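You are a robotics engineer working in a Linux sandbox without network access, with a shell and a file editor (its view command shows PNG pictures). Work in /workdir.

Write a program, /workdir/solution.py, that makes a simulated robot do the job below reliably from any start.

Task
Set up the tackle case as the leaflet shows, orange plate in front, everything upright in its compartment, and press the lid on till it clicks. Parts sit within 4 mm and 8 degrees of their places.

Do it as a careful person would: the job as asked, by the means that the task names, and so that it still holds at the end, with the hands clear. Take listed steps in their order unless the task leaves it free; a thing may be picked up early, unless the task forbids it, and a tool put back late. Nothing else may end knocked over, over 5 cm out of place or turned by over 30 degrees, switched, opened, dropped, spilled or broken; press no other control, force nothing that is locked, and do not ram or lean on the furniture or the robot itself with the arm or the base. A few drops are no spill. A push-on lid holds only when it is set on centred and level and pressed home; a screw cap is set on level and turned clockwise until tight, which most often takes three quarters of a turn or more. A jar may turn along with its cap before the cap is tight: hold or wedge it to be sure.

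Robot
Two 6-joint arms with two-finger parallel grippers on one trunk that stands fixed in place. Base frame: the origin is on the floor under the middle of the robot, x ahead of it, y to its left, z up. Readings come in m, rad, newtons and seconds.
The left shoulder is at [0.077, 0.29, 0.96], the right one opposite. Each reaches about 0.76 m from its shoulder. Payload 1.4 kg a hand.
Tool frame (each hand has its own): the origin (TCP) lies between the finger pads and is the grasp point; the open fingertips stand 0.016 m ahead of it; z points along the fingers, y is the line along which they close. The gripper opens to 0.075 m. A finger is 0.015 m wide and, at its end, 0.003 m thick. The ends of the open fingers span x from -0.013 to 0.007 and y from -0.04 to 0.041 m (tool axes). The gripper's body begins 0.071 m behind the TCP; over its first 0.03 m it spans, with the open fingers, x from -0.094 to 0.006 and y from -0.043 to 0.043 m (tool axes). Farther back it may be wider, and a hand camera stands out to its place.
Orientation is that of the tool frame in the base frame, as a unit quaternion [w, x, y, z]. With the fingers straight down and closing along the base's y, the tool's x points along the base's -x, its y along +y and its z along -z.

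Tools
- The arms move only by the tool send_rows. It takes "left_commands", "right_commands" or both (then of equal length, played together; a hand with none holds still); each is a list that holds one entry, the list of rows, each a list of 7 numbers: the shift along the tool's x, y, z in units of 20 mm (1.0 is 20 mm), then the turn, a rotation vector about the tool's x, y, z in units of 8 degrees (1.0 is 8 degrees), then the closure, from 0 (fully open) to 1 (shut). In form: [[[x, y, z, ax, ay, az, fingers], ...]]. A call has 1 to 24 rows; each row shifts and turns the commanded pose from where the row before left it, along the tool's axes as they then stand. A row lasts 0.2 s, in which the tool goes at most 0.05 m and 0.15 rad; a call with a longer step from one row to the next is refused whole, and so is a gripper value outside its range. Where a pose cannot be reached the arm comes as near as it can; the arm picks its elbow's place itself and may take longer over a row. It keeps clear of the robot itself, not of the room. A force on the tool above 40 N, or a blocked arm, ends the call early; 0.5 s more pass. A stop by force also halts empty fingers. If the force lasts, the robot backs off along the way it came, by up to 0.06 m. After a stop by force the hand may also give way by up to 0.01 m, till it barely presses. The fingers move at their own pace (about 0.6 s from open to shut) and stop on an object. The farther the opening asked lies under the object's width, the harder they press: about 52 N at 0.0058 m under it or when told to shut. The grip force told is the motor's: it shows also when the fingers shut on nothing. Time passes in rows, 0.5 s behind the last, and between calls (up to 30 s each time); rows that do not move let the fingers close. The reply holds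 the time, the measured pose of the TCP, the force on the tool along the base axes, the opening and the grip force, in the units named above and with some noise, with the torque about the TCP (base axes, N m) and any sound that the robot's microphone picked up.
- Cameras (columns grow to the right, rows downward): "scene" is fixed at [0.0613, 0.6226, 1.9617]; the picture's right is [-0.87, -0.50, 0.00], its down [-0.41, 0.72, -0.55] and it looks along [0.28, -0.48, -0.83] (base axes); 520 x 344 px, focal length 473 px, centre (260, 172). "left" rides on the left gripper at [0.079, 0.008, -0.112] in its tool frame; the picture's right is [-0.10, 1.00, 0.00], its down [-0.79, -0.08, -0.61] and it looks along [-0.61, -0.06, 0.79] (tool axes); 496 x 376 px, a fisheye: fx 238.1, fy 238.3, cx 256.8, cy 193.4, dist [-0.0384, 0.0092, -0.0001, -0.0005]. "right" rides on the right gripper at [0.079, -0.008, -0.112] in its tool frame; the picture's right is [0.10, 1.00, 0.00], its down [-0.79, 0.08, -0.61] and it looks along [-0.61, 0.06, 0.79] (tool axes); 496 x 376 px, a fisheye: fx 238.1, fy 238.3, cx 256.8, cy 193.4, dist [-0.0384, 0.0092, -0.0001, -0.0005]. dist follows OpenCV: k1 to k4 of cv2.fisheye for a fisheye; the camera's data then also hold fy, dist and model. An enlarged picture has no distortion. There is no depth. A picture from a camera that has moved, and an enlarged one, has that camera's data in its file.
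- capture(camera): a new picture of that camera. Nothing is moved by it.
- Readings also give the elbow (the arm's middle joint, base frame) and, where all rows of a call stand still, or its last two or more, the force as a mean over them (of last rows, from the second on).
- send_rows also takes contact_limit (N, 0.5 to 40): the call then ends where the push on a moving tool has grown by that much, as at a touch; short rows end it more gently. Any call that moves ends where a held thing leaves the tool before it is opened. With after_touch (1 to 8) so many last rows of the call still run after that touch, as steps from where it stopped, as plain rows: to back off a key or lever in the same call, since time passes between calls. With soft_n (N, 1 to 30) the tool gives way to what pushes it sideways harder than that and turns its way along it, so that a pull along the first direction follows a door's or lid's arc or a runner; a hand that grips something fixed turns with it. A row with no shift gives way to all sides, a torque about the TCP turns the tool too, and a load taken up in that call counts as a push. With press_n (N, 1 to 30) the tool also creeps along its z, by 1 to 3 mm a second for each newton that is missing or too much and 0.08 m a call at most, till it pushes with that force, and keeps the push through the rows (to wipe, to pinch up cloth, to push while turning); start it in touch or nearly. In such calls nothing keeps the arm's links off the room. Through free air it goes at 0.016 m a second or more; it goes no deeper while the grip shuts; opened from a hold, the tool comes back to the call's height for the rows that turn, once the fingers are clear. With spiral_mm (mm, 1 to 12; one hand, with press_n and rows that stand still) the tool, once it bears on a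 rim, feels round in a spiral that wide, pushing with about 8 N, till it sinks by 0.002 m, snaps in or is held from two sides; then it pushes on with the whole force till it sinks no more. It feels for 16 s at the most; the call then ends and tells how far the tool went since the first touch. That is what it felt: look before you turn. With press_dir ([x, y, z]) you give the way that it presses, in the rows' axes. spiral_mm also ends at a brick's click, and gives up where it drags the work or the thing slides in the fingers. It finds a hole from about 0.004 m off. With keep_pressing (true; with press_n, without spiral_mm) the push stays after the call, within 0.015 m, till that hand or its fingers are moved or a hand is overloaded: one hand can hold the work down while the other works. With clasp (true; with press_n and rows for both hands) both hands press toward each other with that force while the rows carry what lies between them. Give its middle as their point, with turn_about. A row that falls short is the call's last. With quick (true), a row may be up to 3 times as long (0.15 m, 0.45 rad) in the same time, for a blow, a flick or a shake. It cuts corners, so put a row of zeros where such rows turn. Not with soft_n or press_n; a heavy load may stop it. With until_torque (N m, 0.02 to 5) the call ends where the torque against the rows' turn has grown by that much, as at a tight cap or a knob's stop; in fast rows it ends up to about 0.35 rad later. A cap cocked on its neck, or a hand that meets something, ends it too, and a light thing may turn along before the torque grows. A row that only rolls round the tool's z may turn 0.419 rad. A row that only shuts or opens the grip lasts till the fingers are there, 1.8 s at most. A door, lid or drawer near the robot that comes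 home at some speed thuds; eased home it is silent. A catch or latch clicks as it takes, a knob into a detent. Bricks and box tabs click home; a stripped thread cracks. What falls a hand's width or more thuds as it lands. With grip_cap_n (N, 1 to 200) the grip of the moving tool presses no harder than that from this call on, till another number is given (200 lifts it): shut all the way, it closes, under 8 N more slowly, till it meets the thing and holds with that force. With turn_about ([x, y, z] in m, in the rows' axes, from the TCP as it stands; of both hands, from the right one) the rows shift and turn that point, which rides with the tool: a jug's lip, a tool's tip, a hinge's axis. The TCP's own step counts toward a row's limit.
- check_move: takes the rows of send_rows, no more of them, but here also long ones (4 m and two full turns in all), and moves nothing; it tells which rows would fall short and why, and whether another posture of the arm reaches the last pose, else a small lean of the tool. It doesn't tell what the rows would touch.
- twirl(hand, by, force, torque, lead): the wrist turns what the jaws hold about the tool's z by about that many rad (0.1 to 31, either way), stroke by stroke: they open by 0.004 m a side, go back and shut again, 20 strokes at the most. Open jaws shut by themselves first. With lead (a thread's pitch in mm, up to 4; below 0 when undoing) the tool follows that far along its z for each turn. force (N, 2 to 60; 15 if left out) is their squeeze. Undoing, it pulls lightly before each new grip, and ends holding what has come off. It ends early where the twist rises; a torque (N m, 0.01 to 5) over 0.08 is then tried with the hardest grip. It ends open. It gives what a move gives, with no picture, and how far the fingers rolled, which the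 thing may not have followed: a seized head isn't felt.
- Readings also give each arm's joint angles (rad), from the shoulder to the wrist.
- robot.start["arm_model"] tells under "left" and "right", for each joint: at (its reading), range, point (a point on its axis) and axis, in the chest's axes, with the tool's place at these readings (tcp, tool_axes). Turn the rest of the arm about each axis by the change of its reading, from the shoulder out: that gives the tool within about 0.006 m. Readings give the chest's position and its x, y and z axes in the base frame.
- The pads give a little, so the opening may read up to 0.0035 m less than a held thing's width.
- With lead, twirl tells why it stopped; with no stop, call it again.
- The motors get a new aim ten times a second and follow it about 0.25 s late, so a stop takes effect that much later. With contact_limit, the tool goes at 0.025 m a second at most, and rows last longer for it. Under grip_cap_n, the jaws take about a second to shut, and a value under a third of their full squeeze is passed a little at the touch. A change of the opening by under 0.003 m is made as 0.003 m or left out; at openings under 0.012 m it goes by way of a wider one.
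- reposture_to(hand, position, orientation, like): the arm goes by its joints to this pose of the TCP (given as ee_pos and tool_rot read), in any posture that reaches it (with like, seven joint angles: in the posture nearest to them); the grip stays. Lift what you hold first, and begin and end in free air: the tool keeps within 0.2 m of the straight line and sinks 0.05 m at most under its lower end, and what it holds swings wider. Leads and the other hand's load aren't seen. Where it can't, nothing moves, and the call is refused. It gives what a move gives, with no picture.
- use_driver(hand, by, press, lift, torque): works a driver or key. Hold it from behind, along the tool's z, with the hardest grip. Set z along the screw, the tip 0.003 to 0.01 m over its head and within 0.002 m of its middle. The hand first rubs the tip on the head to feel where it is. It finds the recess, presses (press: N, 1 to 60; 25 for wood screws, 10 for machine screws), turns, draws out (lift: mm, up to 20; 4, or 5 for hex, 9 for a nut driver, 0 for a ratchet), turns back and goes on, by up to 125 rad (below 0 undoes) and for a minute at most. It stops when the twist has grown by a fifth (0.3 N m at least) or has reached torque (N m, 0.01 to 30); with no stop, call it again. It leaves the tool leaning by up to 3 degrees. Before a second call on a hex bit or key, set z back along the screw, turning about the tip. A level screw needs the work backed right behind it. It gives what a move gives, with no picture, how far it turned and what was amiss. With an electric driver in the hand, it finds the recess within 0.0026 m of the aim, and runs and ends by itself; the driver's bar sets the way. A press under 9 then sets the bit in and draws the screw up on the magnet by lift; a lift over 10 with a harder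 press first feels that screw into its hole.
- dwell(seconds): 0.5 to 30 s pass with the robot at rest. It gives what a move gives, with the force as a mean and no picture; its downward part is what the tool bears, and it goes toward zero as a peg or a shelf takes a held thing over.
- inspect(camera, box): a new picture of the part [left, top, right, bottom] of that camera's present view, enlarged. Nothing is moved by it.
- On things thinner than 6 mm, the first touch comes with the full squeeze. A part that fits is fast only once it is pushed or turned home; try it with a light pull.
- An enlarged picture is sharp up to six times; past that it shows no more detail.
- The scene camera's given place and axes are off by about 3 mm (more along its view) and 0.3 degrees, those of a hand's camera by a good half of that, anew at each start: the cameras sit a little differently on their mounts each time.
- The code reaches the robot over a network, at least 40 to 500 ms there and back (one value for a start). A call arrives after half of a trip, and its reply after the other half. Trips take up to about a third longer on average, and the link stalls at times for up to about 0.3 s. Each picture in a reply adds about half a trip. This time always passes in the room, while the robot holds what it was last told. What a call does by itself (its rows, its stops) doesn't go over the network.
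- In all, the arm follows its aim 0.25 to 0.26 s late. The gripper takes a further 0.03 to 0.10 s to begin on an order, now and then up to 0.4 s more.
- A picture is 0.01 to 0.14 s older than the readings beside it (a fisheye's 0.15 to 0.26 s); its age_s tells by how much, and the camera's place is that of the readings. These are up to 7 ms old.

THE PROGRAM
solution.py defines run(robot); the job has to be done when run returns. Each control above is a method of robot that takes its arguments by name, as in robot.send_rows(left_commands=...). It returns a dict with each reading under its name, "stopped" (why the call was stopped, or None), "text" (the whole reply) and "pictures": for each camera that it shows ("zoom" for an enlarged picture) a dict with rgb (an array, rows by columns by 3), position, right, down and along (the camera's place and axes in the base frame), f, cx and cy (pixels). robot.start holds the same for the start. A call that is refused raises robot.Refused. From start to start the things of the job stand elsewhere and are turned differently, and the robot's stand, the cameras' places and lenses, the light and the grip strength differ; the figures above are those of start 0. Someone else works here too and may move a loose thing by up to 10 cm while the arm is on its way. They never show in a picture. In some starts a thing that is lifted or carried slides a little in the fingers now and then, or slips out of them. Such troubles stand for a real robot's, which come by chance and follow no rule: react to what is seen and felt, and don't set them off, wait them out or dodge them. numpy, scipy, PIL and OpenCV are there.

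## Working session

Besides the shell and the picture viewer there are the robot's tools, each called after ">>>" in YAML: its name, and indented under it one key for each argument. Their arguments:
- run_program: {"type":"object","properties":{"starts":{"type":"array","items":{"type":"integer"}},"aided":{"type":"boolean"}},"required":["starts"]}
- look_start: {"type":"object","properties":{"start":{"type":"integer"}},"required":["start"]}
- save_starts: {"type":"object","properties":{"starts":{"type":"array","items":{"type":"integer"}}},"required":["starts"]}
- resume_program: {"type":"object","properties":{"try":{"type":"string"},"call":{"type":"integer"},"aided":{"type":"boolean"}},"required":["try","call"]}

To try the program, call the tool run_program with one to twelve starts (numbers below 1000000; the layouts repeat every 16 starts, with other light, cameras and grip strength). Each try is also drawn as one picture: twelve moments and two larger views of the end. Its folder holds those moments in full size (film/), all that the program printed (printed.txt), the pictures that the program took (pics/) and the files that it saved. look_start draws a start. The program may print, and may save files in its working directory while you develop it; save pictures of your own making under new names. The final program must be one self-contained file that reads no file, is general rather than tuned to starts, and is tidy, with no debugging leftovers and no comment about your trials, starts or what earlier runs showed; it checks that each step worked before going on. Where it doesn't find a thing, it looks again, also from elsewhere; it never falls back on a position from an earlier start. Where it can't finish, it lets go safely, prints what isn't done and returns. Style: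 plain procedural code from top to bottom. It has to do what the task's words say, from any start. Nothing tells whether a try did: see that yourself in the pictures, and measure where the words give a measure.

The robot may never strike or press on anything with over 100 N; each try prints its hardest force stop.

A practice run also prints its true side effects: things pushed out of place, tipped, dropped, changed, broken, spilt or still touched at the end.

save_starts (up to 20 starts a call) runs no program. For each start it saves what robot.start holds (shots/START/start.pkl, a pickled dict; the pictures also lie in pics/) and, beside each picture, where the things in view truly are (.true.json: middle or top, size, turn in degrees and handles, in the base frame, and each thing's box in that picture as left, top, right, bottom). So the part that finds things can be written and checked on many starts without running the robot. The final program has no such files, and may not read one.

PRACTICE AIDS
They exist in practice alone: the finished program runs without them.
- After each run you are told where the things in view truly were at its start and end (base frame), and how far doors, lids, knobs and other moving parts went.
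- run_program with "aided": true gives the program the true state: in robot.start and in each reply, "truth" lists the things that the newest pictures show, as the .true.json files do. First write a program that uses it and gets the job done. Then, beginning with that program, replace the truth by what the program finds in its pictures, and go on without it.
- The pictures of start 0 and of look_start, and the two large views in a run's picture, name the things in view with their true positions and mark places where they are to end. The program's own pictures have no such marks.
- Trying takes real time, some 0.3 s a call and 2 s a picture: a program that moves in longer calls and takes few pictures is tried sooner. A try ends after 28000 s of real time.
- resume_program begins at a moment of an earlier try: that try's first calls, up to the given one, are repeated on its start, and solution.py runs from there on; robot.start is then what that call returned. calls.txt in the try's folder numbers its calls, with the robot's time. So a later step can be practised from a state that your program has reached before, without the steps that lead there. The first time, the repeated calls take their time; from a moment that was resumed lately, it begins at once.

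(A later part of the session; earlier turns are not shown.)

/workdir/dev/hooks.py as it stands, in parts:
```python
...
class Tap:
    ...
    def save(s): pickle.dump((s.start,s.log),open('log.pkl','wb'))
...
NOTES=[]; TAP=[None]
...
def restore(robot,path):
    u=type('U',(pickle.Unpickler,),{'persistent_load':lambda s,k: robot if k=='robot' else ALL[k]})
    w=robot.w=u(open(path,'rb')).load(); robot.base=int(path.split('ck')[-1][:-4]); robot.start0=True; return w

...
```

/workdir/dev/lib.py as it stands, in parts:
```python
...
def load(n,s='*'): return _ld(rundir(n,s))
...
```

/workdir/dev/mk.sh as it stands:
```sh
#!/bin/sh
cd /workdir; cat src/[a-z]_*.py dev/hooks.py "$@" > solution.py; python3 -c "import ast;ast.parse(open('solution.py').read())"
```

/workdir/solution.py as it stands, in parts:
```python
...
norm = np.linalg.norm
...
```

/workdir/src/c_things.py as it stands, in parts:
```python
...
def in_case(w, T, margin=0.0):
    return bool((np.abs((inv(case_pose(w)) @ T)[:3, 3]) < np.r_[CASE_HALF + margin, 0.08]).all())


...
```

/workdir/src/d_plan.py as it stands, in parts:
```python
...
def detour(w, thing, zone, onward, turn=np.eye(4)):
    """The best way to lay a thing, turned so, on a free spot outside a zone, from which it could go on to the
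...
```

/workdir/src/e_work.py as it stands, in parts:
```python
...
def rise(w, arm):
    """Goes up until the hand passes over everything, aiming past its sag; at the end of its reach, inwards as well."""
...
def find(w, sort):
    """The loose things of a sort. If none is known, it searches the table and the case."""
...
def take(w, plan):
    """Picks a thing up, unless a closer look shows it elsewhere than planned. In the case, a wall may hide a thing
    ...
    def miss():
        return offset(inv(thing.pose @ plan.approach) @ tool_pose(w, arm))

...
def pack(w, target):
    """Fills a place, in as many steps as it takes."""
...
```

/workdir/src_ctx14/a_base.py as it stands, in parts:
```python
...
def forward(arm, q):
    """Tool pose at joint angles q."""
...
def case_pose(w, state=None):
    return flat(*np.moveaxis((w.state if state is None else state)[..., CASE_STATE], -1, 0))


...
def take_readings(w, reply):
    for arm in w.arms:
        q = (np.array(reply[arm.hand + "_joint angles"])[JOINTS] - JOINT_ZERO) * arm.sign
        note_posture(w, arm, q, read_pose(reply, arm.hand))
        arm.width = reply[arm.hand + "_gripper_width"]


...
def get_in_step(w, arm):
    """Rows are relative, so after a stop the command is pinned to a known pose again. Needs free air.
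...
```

```bash
cd /workdir; for d in 071_start178 075_start210 083_start226 084_start242 088_start258 089_start274; do echo == $d; awk '/CK/{n++} n==15' runs/$d/notes.txt | cut -c1-170 | head -24; done; grep -n "note(" src/*.py | grep -i -E "take|miss|grip" | cut -c1-220; ls src
```

```text
== 071_start178
716 CK 716
716 pack pink weight None
716 aside pink weight [0.767 0.25 ] ('left', array([0.51 , 0.309]), np.float64(5.3))
720 measure 0.82 1 1
723 measure 0.91 1 1
726 again [-5.5 -1.1 -0.4  2.4 -9.6  0.8]
728 again [-6.1  0.7 -0.3 -6.7 -4.5  0.2]
730 sunk [-2.2 -0.7 -1.2  2.9  2.4  0.6]
731 width 0.023
734 up 0.042 [-15.2   0.1 -10.3]
735 pack pink weight None
735 aside pink weight [0.77 0.25] ('left', array([0.48 , 0.309]), np.float64(6.6))
739 measure 0.78 1 1
742 measure 0.85 1 1
745 sunk [-0.4 -0.  -1.1 -5.5  5.8 -3.2]
746 width 0.0234
752 measure 0.9 0.79 0.82
752 grip [ 0.   0.2  1.5 -0.4  1.6 -0. ]
758 laid [-2.6 -0.8  0.2  2.1 11.7 -5.6]
761 up 0.044 [-20.    1.7 -11.3]
763 pack pink weight ('left', array([0.477, 0.309]), np.float64(0.5), 20)
767 measure 0.83 1 0.97
770 measure 0.9 1 0.99
773 sunk [ 0.2  0.3 -0.8 -2.   3.1 -2. ]
== 075_start210
772 CK 772
772 pack pink weight None
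772 aside pink weight [0.766 0.251] ('left', array([0.51 , 0.309]), np.float64(5.4))
776 measure 0.8 1 1
779 measure 0.93 1 1
782 again [ 4.1 -0.1 -0.9  1.2 10.6  2.9]
784 sunk [-2.6 -0.4  0.1  2.  -7.   1.8]
785 width 0.0236
792 measure 1 0.69 0.82
792 grip [-1.  -0.   0.5 -0.4  2.7 -0.6]
798 laid [-0.6  0.3  0.4 -2.1  1.6  4.2]
801 up 0.03 [-19.8   0.  -10.2]
803 pack pink weight ('left', array([0.51, 0.31]), np.float64(0.4), 20)
807 measure 0.82 1 0.98
810 measure 0.86 1 0.99
813 sunk [ 0.431 -0.216  0.963 -0.204  0.846 -0.025]
814 width 0.0247
819 measure 0.94 0.6 0.92
819 grip [ 0.3  0.3  0.3 -0.8  0.6 -1.3]
825 laid [-0.  -0.1 -0.1  0.4  6.5 -2. ]
826 wedged 0.044 0.0431
829 up 0.044 [ -7.   -0.9 -17.6]
833 measure 0.98 1 0.96
833 in place pink weight [-0.945  0.106 -0.264 -0.     0.     0.   ] None
== 083_start226
697 CK 697
697 pack pink weight None
697 aside pink weight [0.768 0.25 ] ('left', array([0.51 , 0.309]), np.float64(5.9))
701 measure 0.79 1 0.88
704 measure 0.83 1 1
707 sunk [ -9.2  -0.4  -1.2   4.6 -14.    1.6]
707 pack pink weight None
707 aside pink weight [0.77 0.25] ('left', array([0.51 , 0.339]), np.float64(6.3))
712 measure 0.83 1 0.95
715 measure 0.84 1 1
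718 again [-5.9 -0.3 -1.6  2.6 -6.1  0.1]
720 again [-5.3 -0.2 -1.3  2.3 -7.8 -0.8]
722 again [ -6.3   0.1  -2.    1.  -15.1  -1.4]
724 sunk [ 0.2 -0.2  2.4  2.5 -6.1 -0.8]
725 width 0.0232
731 measure 0.93 0.71 0.89
731 grip [ 0.253  0.243  0.582  0.248 -0.703  0.086]
737 laid [-1.  -0.   0.3  1.3  4.8  2. ]
740 up 0.044 [-20.9   0.5 -10.1]
742 pack pink weight ('left', array([0.511, 0.339]), np.float64(0.4), 20)
746 measure 0.83 1 0.86
749 measure 0.8 1 0.95
752 sunk [-1.7  0.8 -0.2 -2.3 -1.5  0.7]
753 width 0.0245
== 084_start242
707 CK 707
707 pack pink weight None
707 aside pink weight [0.768 0.247] ('left', array([0.51 , 0.309]), np.float64(6.0))
711 measure 0.83 1 1
714 measure 0.83 1 1
717 sunk [ 2.1  0.3  0.3 -0.9  4.4  0.2]
718 width 0.024
725 measure 0.86 0.71 0.89
725 grip [ 0.7 -0.2  0.8  1.5  0.6 -1.1]
731 laid [-0.3 -0.2 -0.4 -3.1  7.2  1.5]
734 up 0.044 [-20.1  -0.4  -9. ]
736 pack pink weight ('left', array([0.51 , 0.309]), np.float64(0.4), 20)
741 measure 0.9 1 0.98
744 measure 0.89 1 0.99
747 sunk [-0.6 -1.3 -0.5  3.6 -1.1 -4. ]
748 width 0.024
753 measure 0.91 0.66 0.95
753 grip [ 0.6 -0.1  0.2  1.3  0.1 -0.2]
759 laid [-0.5 -0.1  0.8  0.8  1.6 -0.9]
762 up 0.044 [ -6.3  -0.  -18. ]
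766 measure 1 1 0.95
766 in place pink weight [-1.5  0.2 -0.3 -0.   0.  -0. ] None
== 088_start258
770 CK 770
774 closer [('pink weight', np.float64(0.84))]
774 pack pink weight None
774 aside pink weight [0.766 0.251] ('left', array([0.48 , 0.309]), np.float64(5.1))
778 measure 0.76 1 1
781 measure 0.83 1 1
784 again [ 6.4  0.5  0.   0.9 19.4  3.2]
786 sunk [-0.7  0.4 -0.6  0.7 -0.3  1. ]
787 width 0.0232
793 measure 0.98 0.76 0.88
793 grip [ 0.8 -0.2 -0.3 -1.   3.9  2.7]
799 laid [ 0.5 -0.   0.5  2.6  1.5  4.4]
802 up 0.044 [-18.    1.4 -10.1]
808 closer [('pink weight', np.float64(0.92))]
808 pack pink weight ('left', array([0.48 , 0.308]), np.float64(0.5), 20)
812 measure 0.8 1 0.98
815 measure 0.85 1 0.98
818 again [-1.  -2.3 -1.8  6.7 -3.6  1.1]
820 sunk [-0.8 -1.  -2.6  3.3 -1.9  3. ]
821 width 0.0235
826 measure 0.89 0.63 0.95
826 grip [ 0.3 -0.1 -0.7  0.6  2.5 -3.5]
832 laid [-2.2  0.9 -1.   9.5  5.8 -1.1]
836 laid [-0.5  0.9 -0.2  6.3  2.   1.8]
== 089_start274
769 CK 769
773 closer [('pink weight', np.float64(0.84))]
773 pack pink weight None
773 aside pink weight [0.767 0.25 ] ('left', array([0.42 , 0.309]), np.float64(5.6))
777 measure 0.79 1 1
780 measure 0.85 1 1
783 again [ 3.4 -0.1 -1.   1.7 12.1 -3.1]
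785 again [ -6.9   0.1  -0.4  -1.4 -15.5  -5.9]
787 sunk [ 1.6  0.2  0.5 -1.3  2.  -6.2]
788 width 0.0243
794 measure 0.95 0.67 0.7
794 grip [-0.1 -0.4  0.2 -3.3 -0.7  0.2]
800 laid [ -2.2  -1.1  -0.    1.4   4.3 -11.3]
803 up 0.044 [-14.3  -3.1 -10.4]
810 closer [('pink weight', np.float64(0.95))]
810 pack pink weight ('left', array([0.417, 0.308]), np.float64(0.4), 20)
814 measure 0.76 1 0.98
817 measure 0.91 1 0.99
820 sunk [-1.5 -1.2  0.2  9.3  0.4  1.4]
821 width 0.0239
821 STOP stopped in row 7 (left hand): the held thing left the tool; the commanded pose is now the measured one
822 SLIP [0.414 0.305 0.076]
832 closer [('pink weight', np.float64(0.93))]
832 pack pink weight ('left', array([0.398, 0.309]), np.float64(0.5), 20)
src/e_work.py:235:        note("grip", offset(inv(tool_pose(w, arm) @ held.pose) @ T) * 1000)
src/e_work.py:291:            note("again", miss() * 1000)
src/e_work.py:293:    note("sunk", miss() * 1000)
src/e_work.py:339:            note("laid", miss * 1000)
src/e_work.py:519:    note("missing", [sort.name for sort in missing(w)], len(w.things), len(w.rack), w.edge)
src/e_work.py:662:        note("over", miss * 1000)
src/e_work.py:692:            note("in place", target.sort.name, misses[-1] * 1000, true_miss(target))
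a_base.py
b_cam.py
c_things.py
d_plan.py
e_work.py
```

```bash
cd /workdir; cat > /tmp/b.py <<'E'
import glob,re,collections,numpy as np
rows=[]
for f in sorted(glob.glob('runs/0[78]*_start*/notes.txt')):
    L=open(f).read().split('\n'); cur=None; cnt=collections.Counter()
    for i,l in enumerate(L):
        m=re.match(r'\d+ (pack|aside) (.*?) [\[\(N]',l)
        if m: cur=m.group(2); 
        m2=re.match(r'\d+ aside (.*?) \[\s*([-\d.]+)\s+([-\d.]+)',l)
        if m2: pos=(float(m2.group(2)),float(m2.group(3)))
        if ' sunk ' in l:
            v=np.array(l.split('[')[1].strip(']').split(),float)
            if np.linalg.norm(v[:3])>5: cnt[cur]+=1; rows.append((f.split('/')[1],cur,v[:3]))
    if cnt: print(f.split('/')[1],int(f.split('start')[1].split('/')[0])%16,dict(cnt),[r[2].tolist() for r in rows if r[0]==f.split('/')[1]][:4])
print(len(glob.glob('runs/0[78]*_start*/notes.txt')))
E
python3 /tmp/b.py; grep -n "crook" solution.py; grep -n -E "^(JOINT_LOW|JOINT_HIGH|BIAS_LIMIT|FRICTION_LAG|BACKLASH)" solution.py; sed -n '/^def joints_for/,/^def case_pose/p' solution.py; sed -n '/^def inverse/,/^def joint_error/p' solution.py;  sed -n '/^def glide/,/^def inch/p' solution.py; sed -n '/^def get_in_step/,/^def set_opening/p' solution.py
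```

```text
070_start162 2 {'pink weight': 1} [[-6.4, -0.3, -1.0]]
070_start167 7 {'lid': 1} [[-4.8, -0.4, -2.2]]
073_start180 4 {'black pot': 1} [[-19.2, 0.6, -3.6]]
073_start182 6 {'pink weight': 1} [[-9.6, -0.5, -1.5]]
075_start206 14 {'purple weight': 1} [[-7.0, -0.7, -5.3]]
077_start220 12 {'gold lure': 1} [[-1.0, -3.2, -3.8]]
079_start217 9 {'red bobber at 135, 0': 1} [[0.0, -5.4, -6.0]]
081_start213 5 {'pink weight at 116, 0': 1} [[-8.1, 3.1, -13.4]]
083_start226 2 {'pink weight': 1} [[-9.2, -0.4, -1.2]]
083_start228 4 {'black pot': 1} [[11.3, -0.3, -0.2]]
084_start234 10 {'teal lure': 1} [[-4.7, -1.4, -1.8]]
084_start248 8 {'gold lure': 1} [[-6.4, 0.7, -0.7]]
085_start250 10 {'teal lure': 1} [[-7.8, 2.6, -4.5]]
085_start255 15 {'lid': 1} [[-2.2, 1.1, -6.6]]
085_start257 1 {'green pot': 8, 'purple weight at 116, 0': 2} [[-5.1, -1.1, -27.2], [-0.7, -2.9, -4.8], [-4.4, -2.1, -4.8], [0.0, -1.7, -4.9]]
087_start253 13 {None: 1} [[10.6, -51.4, 0.6]]
088_start263 7 {'lid': 1} [[-1.1, -5.0, 0.3]]
089_start269 13 {'purple weight': 1} [[-15.4, -0.1, -6.5]]
089_start276 4 {'black pot': 1} [[15.1, 0.5, -2.3]]
089_start279 7 {'spool': 1} [[7.7, -0.1, 3.2]]
114
145:        crook=at[2] - np.arccos(bones[0] @ bones[1] / links[0] / links[1]),
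152:    return np.cumsum(q[..., 1:4], -1) - [0, arm.crook, 0]
173:    span = upper ** 2 + fore ** 2 + 2 * upper * fore * np.cos(np.maximum(least_elbow - arm.crook, 0))
177:    elbow = bend + arm.crook
279:        stride = np.clip(0.25 * (min(aim[2], arm.aim[2]) - arm.crook), 0.04, 0.125)
290:        stopped = reply["stopped"] or "out of reach" in reply["text"] or arm.q[2] < arm.crook
355:        if arm.q[2] < arm.crook:
103:JOINT_LOW = np.array([-1.6, -1.0, 0.42, -1.41, -1.35, -1.93])
104:JOINT_HIGH = np.array([1.6, 1.9, 2.8, 1.41, 1.35, 1.93])
105:FRICTION_LAG = np.array([0.0042, 0.014, 0.0075, 0.006, 0.0065, 0.006])
106:BIAS_LIMIT = np.array([0.009, 0.025, 0.025, 0.017, 0.009, 0.009])
109:BACKLASH = np.array([0.0027, 0.0002, 0.0009, 0.001, 0.0003, 0.0011])
def joints_for(w, arm, T, way=0):
    """Joint readings at which the tool truly is at T."""
    errors = w.state[arm.errors]
    q = inverse(arm, inv(stand(arm, errors)) @ T @ inv(nudge(errors[WANDER])))
    return q - joint_error(arm, q - errors[OFFSETS], way, errors)


def case_pose(w, state=None):
def inverse(arm, T, least_elbow=0.0):
    """Joint angles for tool poses T. Rather than bend the elbow less than that, the tool falls short at its height."""
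    wrist = T[..., :3, 3] - T[..., :3, :3] @ arm.tcp - arm.base
    azimuth = np.arctan2(wrist[..., 1], wrist[..., 0])
    M = about(2, -azimuth) @ T[..., :3, :3]
    pitch = np.arctan2(M[..., 0, 2], M[..., 2, 2]) % (2 * np.pi)
    upper, fore, last = arm.links
    out = np.hypot(wrist[..., 0], wrist[..., 1]) - arm.jut - last * np.sin(pitch)
    up = wrist[..., 2] - last * np.cos(pitch)
    span = upper ** 2 + fore ** 2 + 2 * upper * fore * np.cos(np.maximum(least_elbow - arm.crook, 0))
    out = np.minimum(out, np.sqrt(np.maximum(span - up ** 2, 0)))
    bend = np.arccos(np.clip((out ** 2 + up ** 2 - upper ** 2 - fore ** 2) / (2 * upper * fore), -1, 1))
    shoulder = np.arctan2(out, up) - np.arctan2(fore * np.sin(bend), upper + fore * np.cos(bend))
    elbow = bend + arm.crook
    return np.stack([azimuth, shoulder, elbow, pitch - shoulder - elbow,
                     -np.arcsin(np.clip(M[..., 1, 2], -1, 1)), np.arctan2(M[..., 1, 0], M[..., 1, 1])], -1)


def joint_error(arm, q, way, errors):
def glide(w, arm, *targets, pace=0.03, free=True, **options):
    """Moves the tool in straight lines through true poses. A load that is level at both ends stays level."""
    path, start = [], arm.q
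    for T in targets:
        goal = joints_for(w, arm, T, arm.way)
        goal = np.clip(joints_for(w, arm, T, np.where(np.abs(goal - start) > 0.001, np.sign(goal - start), arm.way)),
                       JOINT_LOW, JOINT_HIGH)
        A, B = forward(arm, start), forward(arm, goal)
        length = max(norm(B[:3, 3] - A[:3, 3]), 0.3 * np.abs(goal - start).max())
        share = np.sin(np.linspace(0, np.pi / 2, int(1.4 * length / pace) + 3)[1:])[:, None]
        joints = start + share * (goal - start)
        poses = forward(arm, joints)
        poses[:, :3, 3] = A[:3, 3] + share * (B - A)[:3, 3]
        if arm.held:
            first, up = (A @ arm.held.pose)[:3, 2], (poses @ arm.held.pose)[:, :3, 2]
            levelling = Rotation.from_rotvec(np.cross(up, first + share * (up[-1] - first)))
            poses[:, :3, :3] = levelling.as_matrix() @ poses[:, :3, :3]
        path += list(inverse(arm, poses, np.minimum(joints[:, 2], 1.0)))
        start = goal
    return drive(w, arm, path, free, **options)


def inch(w, arm, T, slack=0.0004, pace=0.006, free=True, **options):
def get_in_step(w, arm):
    """Rows are relative, so after a stop the command is pinned to a known pose again. Needs free air.
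    An elbow that has snapped through comes back when the arm rises with its wrist bent to the stop."""
    for _ in range(4):
        if arm.q[2] < arm.crook:
            send(w, arm, [np.r_[arm.q[0], 0.75, 0.9, JOINT_HIGH[3], arm.q[4:]]])
    if not arm.in_step:
        arm.aim = np.clip(arm.q, JOINT_LOW + 0.05, JOINT_HIGH - 0.05)
        T = forward(arm, arm.aim)
        like = np.insert(arm.aim * arm.sign + JOINT_ZERO, 2, 0)
        turn = np.roll(Rotation.from_matrix(T[:3, :3]).as_quat(), 1)
        take_readings(w, w.robot.reposture_to(hand=arm.hand, position=T[:3, 3].tolist(),
                                              orientation=turn.tolist(), like=like.tolist()))
        arm.in_step = True


def set_opening(w, arm, width):
```

```bash
cd /workdir; cat dev/final.py | head -60; sh dev/mk.sh; wc -l solution.py
```

```text
# builds the tidy solution.py
import glob,re,ast,sys
text='\n\n\n'.join(open(f).read().strip('\n') for f in sorted(glob.glob('/workdir/src/[a-z]_*.py')))+'\n'
text=''.join(l for l in text.splitlines(True) if not re.match(r'\s*(note|checkpoint)\(',l))
text=re.sub(r'\n{4,}','\n\n\n',text); text=re.sub(r'(# -{20,} [^\n]*)\n\n\n',r'\1\n\n',text)
tree=ast.parse(text)
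open(sys.argv[1] if len(sys.argv)>1 else '/workdir/solution.py','w').write(text)
for i,l in enumerate(text.split('\n'),1):
    if len(l)>120: print('long',i,len(l),l.strip()[:70])
names=[n.id for n in ast.walk(tree) if isinstance(n,ast.Name) and isinstance(n.ctx,ast.Load)]
for n in tree.body:
    if isinstance(n,(ast.FunctionDef,ast.ClassDef)) and n.name not in names and n.name!='run': print('unused',n.name)
    if isinstance(n,ast.Assign):
        for t in ast.walk(n):
            if isinstance(t,ast.Name) and isinstance(t.ctx,ast.Store) and t.id not in names: print('unused',t.id)
    if isinstance(n,ast.FunctionDef):
        used={x.id for x in ast.walk(n) if isinstance(x,ast.Name) and isinstance(x.ctx,ast.Load)}
        for x in ast.walk(n):
            if isinstance(x,ast.Name) and isinstance(x.ctx,ast.Store) and x.id not in used and x.id!='_': print('unused local',n.name,x.id)
        for a in n.args.args:
            if a.arg not in used: print('unused arg',n.name,a.arg)
2439 solution.py
```

>>> run_program:
  starts: [290]

```text
start 290: the program ran to its end; ended at 1333 s after 861 calls; force stops 0; side effects: none; picture: runs/091_start290/film.png
truly, at the start (base frame, m): tackle case middle [0.616, 0.066, 0.761], turned 79.0 degrees; divider middle [0.381, -0.216, 0.766], turned -91.0 degrees; divider middle [0.381, -0.252, 0.766], turned -91.0 degrees; divider middle [0.381, -0.288, 0.766], turned -91.0 degrees; divider middle [0.381, -0.324, 0.766], turned -91.0 degrees; divider middle [0.38, -0.36, 0.766], turned -91.0 degrees; divider middle [0.38, -0.396, 0.766], turned -91.0 degrees; gold jigging lure middle [0.385, 0.222, 0.748], turned 55.0 degrees; teal jigging lure middle [0.596, 0.436, 0.748], turned 96.0 degrees; green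 bait pot middle [0.508, 0.334, 0.752], turned 43.0 degrees; blue line spool middle [0.595, 0.349, 0.749], turned -36.0 degrees; blue line spool middle [0.443, -0.081, 0.749], turned -113.0 degrees; black bait pot middle [0.42, 0.314, 0.752], turned 3.0 degrees; red bobber middle [0.397, 0.059, 0.757], turned -71.0 degrees; yellow bobber middle [0.454, 0.215, 0.757], turned 148.0 degrees; pink depth weight middle [0.773, 0.246, 0.755], turned -65.0 degrees
truly, at the end (base frame, m): tackle case middle [0.43, 0.066, 0.761], turned -88.0 degrees; divider middle [0.492, 0.069, 0.762], turned -87.0 degrees; divider middle [0.37, 0.064, 0.762], turned -88.0 degrees; divider middle [0.434, -0.002, 0.762], turned -88.0 degrees; divider middle [0.367, 0.133, 0.762], turned -88.0 degrees; divider middle [0.373, -0.005, 0.762], turned -88.0 degrees; divider middle [0.428, 0.135, 0.762], turned -88.0 degrees; gold jigging lure middle [0.487, 0.138, 0.752], turned -88.0 degrees; teal jigging lure middle [0.493, 0.001, 0.752], turned -88.0 degrees; green bait pot middle [0.427, 0.169, 0.756], turned 30.0 degrees; blue line spool middle [0.429, 0.098, 0.753], turned -49.0 degrees; blue line spool middle [0.432, 0.035, 0.753], turned -142.0 degrees; black bait pot middle [0.435, -0.037, 0.756], turned -9.0 degrees; red bobber middle [0.366, 0.168, 0.761], turned -98.0 degrees; yellow bobber middle [0.37, 0.097, 0.761], turned 150.0 degrees; pink depth weight middle [0.371, 0.029, 0.759], turned -63.0 degrees
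```

```bash
cd /workdir; cp final_v1.py solution.py; awk '/CK/{n++} n==15' runs/091_start290/notes.txt | cut -c1-170 | head -50; cat > /tmp/c.py <<'E'
import sys; sys.path.insert(0,'dev')
import pickle,numpy as np
np.set_printoptions(precision=3,suppress=True,linewidth=200)
start,log=pickle.load(open('runs/091_start290/log.pkl','rb'))
L=open('runs/091_start290/notes.txt').read().split('\n')
c=[int(l.split()[0]) for l in L if 'aside pink' in l]
for i in range(c[0],c[-1]+22):
    n,k,r,s=log[i]
    a=s['arms'][0]
    print(i+1,n,np.array(r['left_ee_pos']),np.array(r['left_joint angles'])[[1,3,4]],'aim',a['aim'][1:4],'q',a['q'][1:4],np.array(r['left_ft_force']),r.get('stopped'), 'reach' in r['text'])
E
python3 /tmp/c.py
```

```text
692 CK 692
692 pack pink weight None
692 aside pink weight [0.768 0.249] ('left', array([0.51 , 0.309]), np.float64(6.1))
696 measure 0.84 1 1
699 measure 0.86 1 1
702 sunk [ 2.2  0.3 -1.2  0.4  3.7  3.6]
703 width 0.0239
710 measure 0.91 0.7 0.74
710 grip [ 1.   0.  -0.8  1.9  2.6  2.2]
716 laid [ 0.3  1.5  0.2  3.5 -1.   8.1]
719 up 0.03 [-22.8   0.3  -7.7]
721 pack pink weight ('left', array([0.512, 0.309]), np.float64(0.4), 20)
725 measure 0.87 1 0.98
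728 measure 0.84 1 0.99
731 sunk [-2.2  0.   0.4 -1.8 -4.8 -3.7]
732 width 0.0241
737 measure 0.93 0.66 0.95
737 grip [ 1.1  0.1 -0.5  1.3  0.9  0.3]
743 laid [-1.2  0.8 -0.5  2.3 11.5 -3.7]
747 laid [ 0.2 -0.2  0.2 -2.1  5.4  1.3]
750 up 0.044 [ -7.6  -1.3 -17.9]
754 measure 0.95 1 0.95
754 in place pink weight [-0.712  0.16  -0.195 -0.     0.    -0.   ] None
693 send_rows [0.767 0.252 0.829] [1.33  0.604 0.19 ] aim [1.362 0.555 0.218] q [0.471 1.706 0.814] [-14.3   1.2   1.5] None False
694 send_rows [0.765 0.251 0.825] [1.333 0.609 0.187] aim [1.331 0.593 0.195] q [1.329 0.605 0.188] [ 7.   0.3 -1.4] None FalseTraceback (most recent call last):
  File "/tmp/c.py", line 10, in <module>
    print(i+1,n,np.array(r['left_ee_pos']),np.array(r['left_joint angles'])[[1,3,4]],'aim',a['aim'][1:4],'q',a['q'][1:4],np.array(r['left_ft_force']),r.get('stopped'), 'reach' in r['text'])
                         ~^^^^^^^^^^^^^^^
KeyError: 'left_ee_pos'
```

```bash
cd /workdir; cat > /tmp/c.py <<'E'
import pickle,numpy as np
np.set_printoptions(precision=3,suppress=True,linewidth=200)
start,log=pickle.load(open('runs/091_start290/log.pkl','rb'))
for i in range(692,706):
    n,k,r,s=log[i]
    if 'left_ee_pos' not in r: print(i+1,n); continue
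    a=s['arms'][0]
    print(i+1,n,np.array(r['left_ee_pos']),np.array(r['left_tool_rot']),np.array(r['left_joint angles'])[[1,3,4]],np.array(r['left_ft_force']),r.get('stopped'), 'reach' in r['text'])
E
python3 /tmp/c.py
cat > solution.py <<'E'
def run(robot):
    r = robot.start
    for k in ("time", "left_ee_pos", "left_tool_rot", "left_ft_force", "left_ft_torque", "left_gripper_width", "left_joint angles", "stopped"):
        print(k, r.get(k))
    print(r["text"][:600])
    r = robot.dwell(seconds=1)
    print(r["left_ee_pos"], r["left_ft_force"], r["left_ft_torque"])
    robot.capture(camera="left")
    robot.inspect(camera="left", box=[150, 60, 370, 280])
    robot.capture(camera="scene")
E
```

```text
693 send_rows [0.767 0.252 0.829] [ 0.488  0.006  0.873 -0.015] [1.33  0.604 0.19 ] [-14.3   1.2   1.5] None False
694 send_rows [0.765 0.251 0.825] [ 0.485  0.008  0.875 -0.015] [1.333 0.609 0.187] [ 7.   0.3 -1.4] None False
695 capture
696 inspect
697 send_rows [0.766 0.253 0.81 ] [ 0.482  0.007  0.876 -0.014] [1.361 0.607 0.166] [-7.6  0.5  1.5] None False
698 send_rows [0.767 0.252 0.807] [ 0.486  0.008  0.874 -0.015] [1.37  0.607 0.148] [-3.6  0.9  1.1] None False
699 inspect
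700 send_rows [0.767 0.253 0.797] [ 0.486  0.007  0.874 -0.014] [1.382 0.623 0.12 ] [-0.3 -1.1  1.2] None False
701 send_rows [0.765 0.252 0.778] [ 0.486  0.007  0.874 -0.014] [1.415 0.628 0.084] [-4.1  0.   1.8] None False
702 send_rows [0.764 0.252 0.764] [ 0.483  0.007  0.875 -0.014] [1.442 0.627 0.065] [-4.6  0.3  2. ] None False
703 send_rows [0.766 0.253 0.763] [ 0.486  0.007  0.874 -0.014] [1.457 0.606 0.065] [-2.7  0.   3.2] None False
704 send_rows [0.76  0.252 0.809] [ 0.471  0.007  0.882 -0.013] [1.342 0.632 0.187] [-1.5 -0.6 -2.8] None False
705 send_rows [0.761 0.252 0.825] [ 0.473  0.008  0.881 -0.014] [1.326 0.602 0.225] [ 5.4 -0.6 -1.3] None False
706 send_rows [0.603 0.288 0.815] [ 0.47   0.008  0.882 -0.013] [ 0.693  1.899 -0.428] [ 3.  -0.5 -1.6] None False
```

>>> resume_program:
  try: "090_start290"
  call: 743
  aided: true

```text
start 290: the program ran to its end; ended at 1148 s after 4 calls; force stops 0; side effects: none; picture: runs/092_start290/film.png
truly, at the start (base frame, m): tackle case middle [0.616, 0.066, 0.761], turned 79.0 degrees; divider middle [0.381, -0.216, 0.766], turned -91.0 degrees; divider middle [0.381, -0.252, 0.766], turned -91.0 degrees; divider middle [0.381, -0.288, 0.766], turned -91.0 degrees; divider middle [0.381, -0.324, 0.766], turned -91.0 degrees; divider middle [0.38, -0.36, 0.766], turned -91.0 degrees; divider middle [0.38, -0.396, 0.766], turned -91.0 degrees; gold jigging lure middle [0.385, 0.222, 0.748], turned 55.0 degrees; teal jigging lure middle [0.596, 0.436, 0.748], turned 96.0 degrees; green bait pot middle [0.508, 0.334, 0.752], turned 43.0 degrees; blue line spool middle [0.595, 0.349, 0.749], turned -36.0 degrees; blue line spool middle [0.443, -0.081, 0.749], turned -113.0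 degrees; black bait pot middle [0.42, 0.314, 0.752], turned 3.0 degrees; red bobber middle [0.397, 0.059, 0.757], turned -71.0 degrees; yellow bobber middle [0.454, 0.215, 0.757], turned 148.0 degrees; pink depth weight middle [0.773, 0.246, 0.755], turned -65.0 degrees
truly, at the end (base frame, m): tackle case middle [0.431, 0.066, 0.761], turned -89.0 degrees; divider middle [0.431, 0.134, 0.762], turned -89.0 degrees; divider middle [0.37, 0.133, 0.762], turned -89.0 degrees; divider middle [0.372, -0.004, 0.762], turned -89.0 degrees; divider middle [0.371, 0.065, 0.762], turned -89.0 degrees; divider middle [0.433, -0.002, 0.762], turned -89.0 degrees; divider middle [0.493, 0.067, 0.762], turned -89.0 degrees; gold jigging lure middle [0.49, 0.136, 0.752], turned -89.0 degrees; teal jigging lure middle [0.494, -0.002, 0.752], turned -89.0 degrees; green bait pot middle [0.429, 0.169, 0.756], turned 29.0 degrees; blue line spool middle [0.431, 0.098, 0.753], turned -49.0 degrees; blue line spool middle [0.433, 0.034, 0.753], turned -142.0 degrees; black bait pot middle [0.434, -0.037, 0.756], turned -11.0 degrees; red bobber middle [0.37, 0.167, 0.761], turned -41.0 degrees; yellow bobber middle [0.371, 0.1, 0.761], turned 164.0 degrees; pink depth weight middle [0.773, 0.246, 0.755], turned -65.0 degrees
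time 1145.8
left_ee_pos [0.7699, 0.2498, 0.773]
left_tool_rot [0.491, 0.008, 0.871, -0.013]
left_ft_force [-1.2, -0.2, 2.4]
left_ft_torque [-0.05, 0.04, -0.01]
left_gripper_width 0.0424
left_joint angles [0.077, 1.463, 0.0, 0.562, 0.091, 1.604, 0.038]
stopped None
time: 1145.8
left_ee_pos: [0.7699, 0.2498, 0.773]
left_tool_rot: [0.491, 0.008, 0.871, -0.013]
left_ft_force: [-1.2, -0.2, 2.4]
left_ft_torque: [-0.05, 0.04, -0.01]
left_gripper_width: 0.0424
left_finger_force: 0.1
left_joint angles: [0.077, 1.463, 0.0, 0.562, 0.091, 1.604, 0.038]
left_elbow: [0.342, 0.2779, 0.9888]
right_ee_pos: [0.3076, -0.4258, 0.9818]
right_tool_rot: [0.108, 0.091, 0.99, -0.004]
right_ft_force: [-0.5, 0.3, -1.2]
right_ft_torque: [-0.03, -0.04, -0.01]
right_gripper_width: 0.05
right_finger_force: 0.0
right_joint angles: [-0.469, -0.007, 0.0, 1.808, 1.134, 1.499, -0.279]
rig
[0.7699, 0.2498, 0.7728] [-2.3, 0.1, 1.5] [-0.01, 0.08, -0.07]
```

```bash
cd /workdir; cp final_v1.py solution.py; grep -n reposture runs/090_start290/calls.txt | tr '\n' ';'; echo; grep -n reposture runs/091_start290/calls.txt | tr '\n' ';'; echo; sed -n '/^def rise/,/^def descend/p' solution.py; sed -n '/^def visit/,/^def find_case/p' solution.py; sed -n '/^def take_readings/,/^def send/p' solution.py; sed -n '/^def detour/,/^def best_pull/p' solution.py; sed -n '/^def relay/,/^def set_aside/p' solution.py; sed -n 268,312p src/e_work.py
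```

```text
1:1 0.8 s reposture_to;13:13 21.7 s reposture_to;1212:1212 1799.7 s reposture_to;
1:1 0.8 s reposture_to;13:13 21.6 s reposture_to;859:859 1325.5 s reposture_to;
def rise(w, arm):
    """Goes up until the hand passes over everything, aiming past its sag; at the end of its reach, inwards as well."""
    aim = above(arm, tool_pose(w, arm))
    for attempt in range(9):
        short = gap(above(arm, tool_pose(w, arm)), tool_pose(w, arm))[2]
        if short < 0.011:
            return get_in_step(w, arm)
        if attempt:
            aim = raised(aim, min(short - 0.005, 0.01))
            aim = drawn_in(arm, aim, norm(aim[:2, 3] - arm.base[:2]) - 0.015 * (strain(w, arm, aim) > 3))
        glide(w, arm, aim, pace=0.015, free=False)
        arm.aim = arm.aim if arm.in_step else arm.q
    raise Unfinished(f"the {arm.hand} hand is stuck")


def travel(w, arm, T):
    """Goes up, then over to the target. After a stop it goes on more slowly."""
    for pace in (0.03, 0.02, 0.01, 0.005):
        rise(w, arm)
        if glide(w, arm, T, pace=pace):
            return
    raise Unfinished(f"the {arm.hand} arm is blocked")


def descend(w, arm, T, *heights):
def visit(w, arm, T):
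    step_back(w, other(w, arm))
    travel(w, arm, T)


# ---------------------------------------------------------------- looking

def find_case(w, arm):
def take_readings(w, reply):
    for arm in w.arms:
        q = (np.array(reply[arm.hand + "_joint angles"])[JOINTS] - JOINT_ZERO) * arm.sign
        note_posture(w, arm, q, read_pose(reply, arm.hand))
        arm.width = reply[arm.hand + "_gripper_width"]


def begin(robot):
    """All that is known of the world, w. It is upset once anything has fallen. It grows restless, and varies its
    choices, as a step is repeated. The table reaches from edge to back."""
    arms = [make_arm(robot.start, hand) for hand in ("left", "right")]
    w = SimpleNamespace(
        robot=robot, arms=arms, places=leaflet(), things=[], rack=[], tried=[], heard="",
        upset=False, restless=0, random=np.random.default_rng(0), edge=0.24, back=None, middle=None, stand=None,
        state=np.zeros(57), spread=np.diag(np.r_[ERROR_SPREAD, ERROR_SPREAD, 0.1, 0.1, 1]) ** 2)
    heights = [arm.errors[STAND][2] for arm in arms]
    w.state[heights] = -TABLE_GUESS
    w.spread[np.ix_(heights, heights)] += 0.003 ** 2
    take_readings(w, robot.start)
    return w


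# ---------------------------------------------------------------- motion

def send(w, arm, aims, rest=1, **options):
def detour(w, thing, zone, onward, turn=np.eye(4)):
    """The best way to lay a thing, turned so, on a free spot outside a zone, from which it could go on to the
    onward pose; or None."""
    sort, prisms, (spots, costs) = thing.sort, obstacles(w, thing), free_spots(w, thing, zone)
    if not len(spots):
        return None
    reach, spots = reaching_costs(w, sort, spots, turn), spots @ turn
    taking = np.array([taking_costs(w, arm, thing, prisms)[2].min(0) for arm in w.arms])
    if onward is not None:
        laying = np.array([laying_costs(w, arm, sort, onward, prisms, True).min(0) for arm in w.arms])
        remaining = (reach + laying[:, None]).min((0, 2))
        relaying = 6 + (reach + remaining[:, None]).min(1)
        remaining = np.minimum(remaining, (reach + relaying[:, None]).min((0, 2)))
        costs += np.minimum(remaining, 40 + 50 * norm(spots[:, :2, 3] - onward[:2, 3], axis=1))
    for T in [thing.pose] + [T for each, T in w.tried if each is sort and onward is not None]:
        costs += 10 * ~apart(spots, T, 0.04, 0.3)
    ranks = costs + (reach + taking[:, None]).min((0, 2))
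    order = [k for k in np.argsort(ranks)[:40] if ranks[k] < np.inf]
    plans = list(islice(transfers(w, thing, spots[order]), 8))
    return min(plans, key=lambda plan: plan.cost + costs[np.all(spots == plan.goal, (1, 2))][0], default=None)


def best_pull(w, arm, lid):
def relay(w, plan):
    """Carries out a plan for moving a thing on the table, unless the spot has been taken meanwhile."""
    arm, goal = plan.arm, plan.goal @ plan.turn
    if take(w, plan):
        travel(w, arm, above(arm, goal @ inv(arm.held.pose)))
        if share_of(look(w, arm), "grey", apply(goal, footprint(plan.sort.extent + 0.008))) > 0.3:
            find_case(w, arm)
        if clearance(apply(goal, footprint(plan.sort.extent)), table_prisms(w) + swept([case_pose(w)])) < 0.008:
            put_down(w, arm)
        else:
            lay(w, arm, lambda: goal)
        w.tried.append((plan.sort, plan.thing.pose))
        look(w, arm)


def set_aside(w, thing, zone, onward=None):

def take(w, plan):
    """Picks a thing up, unless a closer look shows it elsewhere than planned. In the case, a wall may hide a thing
    that has been measured before. Tells whether it is held."""
    arm, thing, planned = plan.arm, plan.thing, plan.thing.pose
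    giver, handed = other(w, arm), planned[2, 3] > 0.1
    if giver.post is not None and norm(gap(giver.post, planned)[:2]) < 0.25 and not handed:
        giver.post = None
    visit(w, arm, hovering(planned @ plan.approach))
    set_opening(w, arm, plan.width)
    look(w, arm)
    top = thing.sort.height - thing.sort.grip_height + 0.012
    for heights in ((top + 0.012, top + 0.006), (top, 0.4 * top, 0)):
        there = still_there(w, arm, thing) or (in_case(w, planned) and thing.doubt == 0)
        if not there or thing.sort is not plan.sort or apart(thing.pose, planned, 0.007, 0.12):
            return False
        descend(w, arm, thing.pose @ plan.approach, *heights)

    def miss():
        return offset(inv(thing.pose @ plan.approach) @ tool_pose(w, arm))

    for _ in range(3):
        if 0.003 < norm(miss()[:3]) < 0.008:
            note("again", miss() * 1000)
            descend(w, arm, thing.pose @ plan.approach, 0.005, 0)
    note("sunk", miss() * 1000)
    if norm(miss()[:3]) > (0.015 if in_case(w, planned) and not thing.sort.upright.symmetry else 0.005):
        return False
    lies_flat = thing.sort.height < 0.005
    if lies_flat:
        inch(w, arm, raised(thing.pose @ plan.approach, -0.005), free=False)
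    squeeze(w, arm, 50 if thing.sort in (DIVIDERS, LID) else 10 if lies_flat else 20)
    note("width", arm.width)
    if not gripped(w, arm, thing.sort):
        let_go(w, arm, plan.width)
        return False
    if handed:
        let_go(w, giver, FULL_OPENING)
    forget(w, thing)
    hold = plan.hold @ nudge(miss() * [1, 0, 1, 0, 1, 0])
    arm.held = SimpleNamespace(sort=thing.sort, pose=inv(hold), home=thing.pose)
    try:
        rise(w, arm)
    except Unfinished:
        glide(w, arm, thing.pose @ plan.hold, pace=0.01, free=False)
```

```bash
cd /workdir; cat > dev/x_far.py <<'E'

class Enough(Exception): pass
def exp(robot):
    global squeeze
    w=restore(robot,'/workdir/runs/091_start290/ck692.pkl')
    take_readings(w,robot.start)
    for a in w.arms: a.aim=a.q; a.in_step=False; a.post=None
    a=w.arms[0]
    def stop(*k): raise Enough()
    real,squeeze=squeeze,stop
    print('bias',a.bias)
    rise(w,a); get_in_step(w,w.arms[1])
    target=[p for p in w.places if 'pink' in p.sort.name][0]
    for k in range(8):
        thing=find(w,target.sort)[0]
        plan=detour(w,thing,[],case_pose(w)@target.pose)
        try: ok=take(w,plan)
        except Enough: ok=True
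        print(k,ok,a.q[1:4],a.aim[1:4],a.bias[1:4],[n.split(' ',1)[1] for n in NOTES if 'sunk' in n][-1:])
E
sh dev/mk.sh dev/x_far.py
```

```text
(no output)
```

>>> resume_program:
  try: "090_start290"
  call: 743

```text
start 290: the program ran to its end; ended at 1280 s after 108 calls; force stops 0; side effects: none; picture: runs/093_start290/film.png
truly, at the start (base frame, m): tackle case middle [0.616, 0.066, 0.761], turned 79.0 degrees; divider middle [0.381, -0.216, 0.766], turned -91.0 degrees; divider middle [0.381, -0.252, 0.766], turned -91.0 degrees; divider middle [0.381, -0.288, 0.766], turned -91.0 degrees; divider middle [0.381, -0.324, 0.766], turned -91.0 degrees; divider middle [0.38, -0.36, 0.766], turned -91.0 degrees; divider middle [0.38, -0.396, 0.766], turned -91.0 degrees; gold jigging lure middle [0.385, 0.222, 0.748], turned 55.0 degrees; teal jigging lure middle [0.596, 0.436, 0.748], turned 96.0 degrees; green bait pot middle [0.508, 0.334, 0.752], turned 43.0 degrees; blue line spool middle [0.595, 0.349, 0.749], turned -36.0 degrees; blue line spool middle [0.443, -0.081, 0.749], turned -113.0 degrees; black bait pot middle [0.42, 0.314, 0.752], turned 3.0 degrees; red bobber middle [0.397, 0.059, 0.757], turned -71.0 degrees; yellow bobber middle [0.454, 0.215, 0.757], turned 148.0 degrees; pink depth weight middle [0.773, 0.246, 0.755], turned -65.0 degrees
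truly, at the end (base frame, m): tackle case middle [0.431, 0.066, 0.761], turned -89.0 degrees; divider middle [0.431, 0.134, 0.762], turned -89.0 degrees; divider middle [0.37, 0.133, 0.762], turned -89.0 degrees; divider middle [0.372, -0.004, 0.762], turned -89.0 degrees; divider middle [0.371, 0.065, 0.762], turned -89.0 degrees; divider middle [0.433, -0.002, 0.762], turned -89.0 degrees; divider middle [0.493, 0.067, 0.762], turned -89.0 degrees; gold jigging lure middle [0.49, 0.136, 0.752], turned -89.0 degrees; teal jigging lure middle [0.494, -0.002, 0.752], turned -89.0 degrees; green bait pot middle [0.429, 0.169, 0.756], turned 29.0 degrees; blue line spool middle [0.431, 0.098, 0.753], turned -49.0 degrees; blue line spool middle [0.433, 0.034, 0.753], turned -142.0 degrees; black bait pot middle [0.434, -0.037, 0.756], turned -11.0 degrees; red bobber middle [0.37, 0.167, 0.761], turned -41.0 degrees; yellow bobber middle [0.371, 0.1, 0.761], turned 164.0 degrees; pink depth weight middle [0.773, 0.246, 0.755], turned -65.0 degrees
bias [-0.001 -0.003 -0.007  0.003  0.002  0.001]
0 False [1.453 0.572 0.091] [1.457 0.573 0.087] [ 0.    -0.004  0.001] ['sunk [ -9.7  -0.4  -2.    2.8 -13.7   2.1]']
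1 True [1.463 0.589 0.09 ] [1.45 0.61 0.07] [-0.005  0.007 -0.003] ['sunk [ 4.4  0.4  0.4  0.9 11.7  2. ]']
2 True [1.451 0.603 0.059] [1.47  0.594 0.066] [-0.001  0.005 -0.005] ['sunk [ -4.4  -0.4  -0.2   1.5 -17.4  -2.6]']
3 True [1.458 0.6   0.069] [1.467 0.606 0.061] [-0.003  0.008 -0.004] ['sunk [ 1.1 -0.2  0.4  1.8 -4.   2.4]']
4 True [1.463 0.586 0.083] [1.46  0.591 0.071] [-0.002  0.006 -0.005] ['sunk [ 1.5 -0.2  0.6  0.6  3.   0.8]']
5 True [1.469 0.562 0.097] [1.485 0.545 0.104] [-0.003  0.    -0.005] ['sunk [-0.4 -0.1 -0.   3.3 -0.2  2.6]']
6 True [1.477 0.55  0.095] [1.481 0.561 0.089] [-0.004 -0.002 -0.002] ['sunk [-2.1 -0.   1.2  4.5 -6.6 -2.9]']
7 True [1.46  0.593 0.071] [1.473 0.588 0.076] [-0.004  0.01  -0.003] ['sunk [ 0.2  0.   0.7  1.8 -6.7  0. ]']
```

```bash
cd /workdir; cp final_v1.py solution.py; ls runs/092_start290/pics; cat > /tmp/d.py <<'E'
from PIL import Image
import glob
fs=sorted(glob.glob('runs/092_start290/pics/*.png'))
ims=[Image.open(f).convert('RGB') for f in fs if 'zoom' in f or 'left' in f][-2:]+[Image.open('runs/092_start290/film.png').convert('RGB').crop((0,600,640,1000))]
out=Image.new('RGB',(sum(i.width for i in ims),500)); x=0
for i in ims: out.paste(i,(x,0)); x+=i.width
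out.save('/tmp/d.png')
E
python3 /tmp/d.py; cat runs/092_start290/pics/*left.json; grep -E "again|sunk|aside" runs/093_start290/notes.txt | cut -c1-120
```

```text
798_left.json
798_left.png
799_zoom.json
799_zoom.png
800_scene.json
800_scene.png
{"position": [0.6327, 0.262, 0.763], "right": [0.0784, 0.9945, 0.0697], "down": [-0.1174, -0.0602, 0.9913], "along": [0.99, -0.086, 0.1121], "f": 238.1, "cx": 256.8, "cy": 193.4, "fy": 238.3, "dist": [-0.0384, 0.0092, -0.0001, -0.0005], "model": "fisheye", "age_s": 0.209}13 again [ -7.   -0.2  -0.9   1.9 -11.1   2.2]
15 sunk [ -9.7  -0.4  -2.    2.8 -13.7   2.1]
26 again [-3.2 -0.2 -0.1  3.  -6.6 -0.7]
28 again [ 4.4  0.  -0.2  2.7 12.3  0.5]
30 again [-6.1 -0.3 -1.4  3.5 -6.9  0.7]
32 sunk [ 4.4  0.4  0.4  0.9 11.7  2. ]
43 again [-5.8 -0.5 -1.1  1.7 -9.4 -2.2]
45 again [-2.8 -0.4 -1.   1.8 -6.4 -1.8]
47 again [ -5.6  -0.2  -1.    0.3 -14.1  -2.9]
49 sunk [ -4.4  -0.4  -0.2   1.5 -17.4  -2.6]
60 sunk [ 1.1 -0.2  0.4  1.8 -4.   2.4]
71 again [ 3.7 -0.2  0.2  1.   9.3  1.2]
73 sunk [ 1.5 -0.2  0.6  0.6  3.   0.8]
84 sunk [-0.4 -0.1 -0.   3.3 -0.2  2.6]
95 sunk [-2.1 -0.   1.2  4.5 -6.6 -2.9]
106 again [-4.3 -0.1 -1.6  1.9 -2.2  0.4]
108 sunk [ 0.2  0.   0.7  1.8 -6.7  0. ]
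```

View /tmp/d.png

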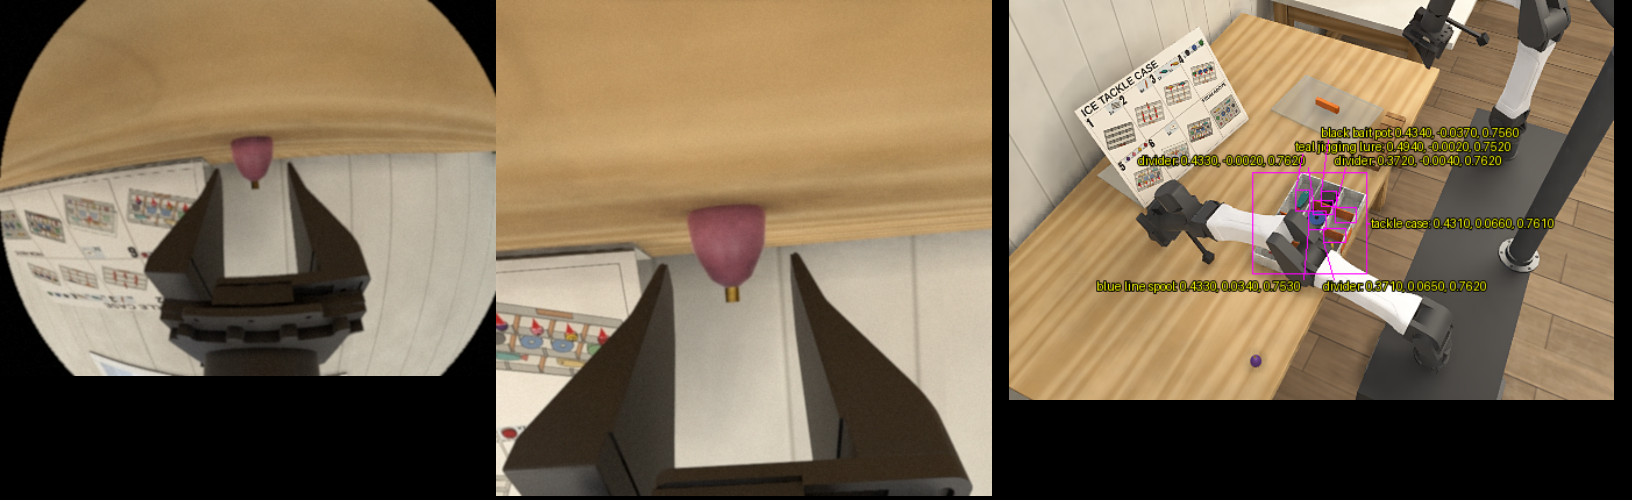

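```bash
cd /workdir; cp -r src /tmp/src_v1; python3 - <<'E'
p='src/e_work.py'; t=open(p).read()
old="""    if norm(miss()[:3]) > (0.015 if in_case(w, planned) and not thing.sort.upright.symmetry else 0.005):
        return False
"""
new="""    if norm(miss()[:3]) > (0.015 if in_case(w, planned) and not thing.sort.upright.symmetry else 0.005):
        arm.in_step &= w.restless < 0.5
        return False
"""
assert t.count(old)==1; t=t.replace(old,new)
old='''    that has been measured before. Tells whether it is held."""
    arm, thing, planned'''
new='''    that has been measured before. An arm that keeps missing has to get in step again. Tells whether it is held."""
    arm, thing, planned'''
assert t.count(old)==1; t=t.replace(old,new)
open(p,'w').write(t)
E
cat > dev/x_far.py <<'E'

class Enough(Exception): pass
def exp(robot):
    global squeeze
    w=restore(robot,'/workdir/runs/091_start290/ck692.pkl')
    take_readings(w,robot.start)
    for a in w.arms: a.aim=a.q; a.in_step=False; a.post=None
    a=w.arms[0]
    def stop(*k): raise Enough()
    real,squeeze=squeeze,stop
    rise(w,a); get_in_step(w,w.arms[1])
    target=[p for p in w.places if 'pink' in p.sort.name][0]
    d=forward(a,a.aim)[:3,:3].T@np.array([0.002,0,0.018])/0.02
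    take_readings(w,robot.send_rows(left_commands=[[[*d,0,0,0,a.closure]]]))
    for k in range(9):
        w.restless=0.3*(k>0) if k<4 else 0.3*k
        thing=find(w,target.sort)[0]
        plan=detour(w,thing,[],case_pose(w)@target.pose)
        try: ok=take(w,plan)
        except Enough: ok=True
        print(k,ok,a.in_step,a.q[1:4],a.bias[1:4],[n.split(' ',1)[1] for n in NOTES if 'sunk' in n][-1:])
    squeeze=real
    pack(w,target); print(target.filled)
E
sh dev/mk.sh dev/x_far.py
```

```text
(no output)
```

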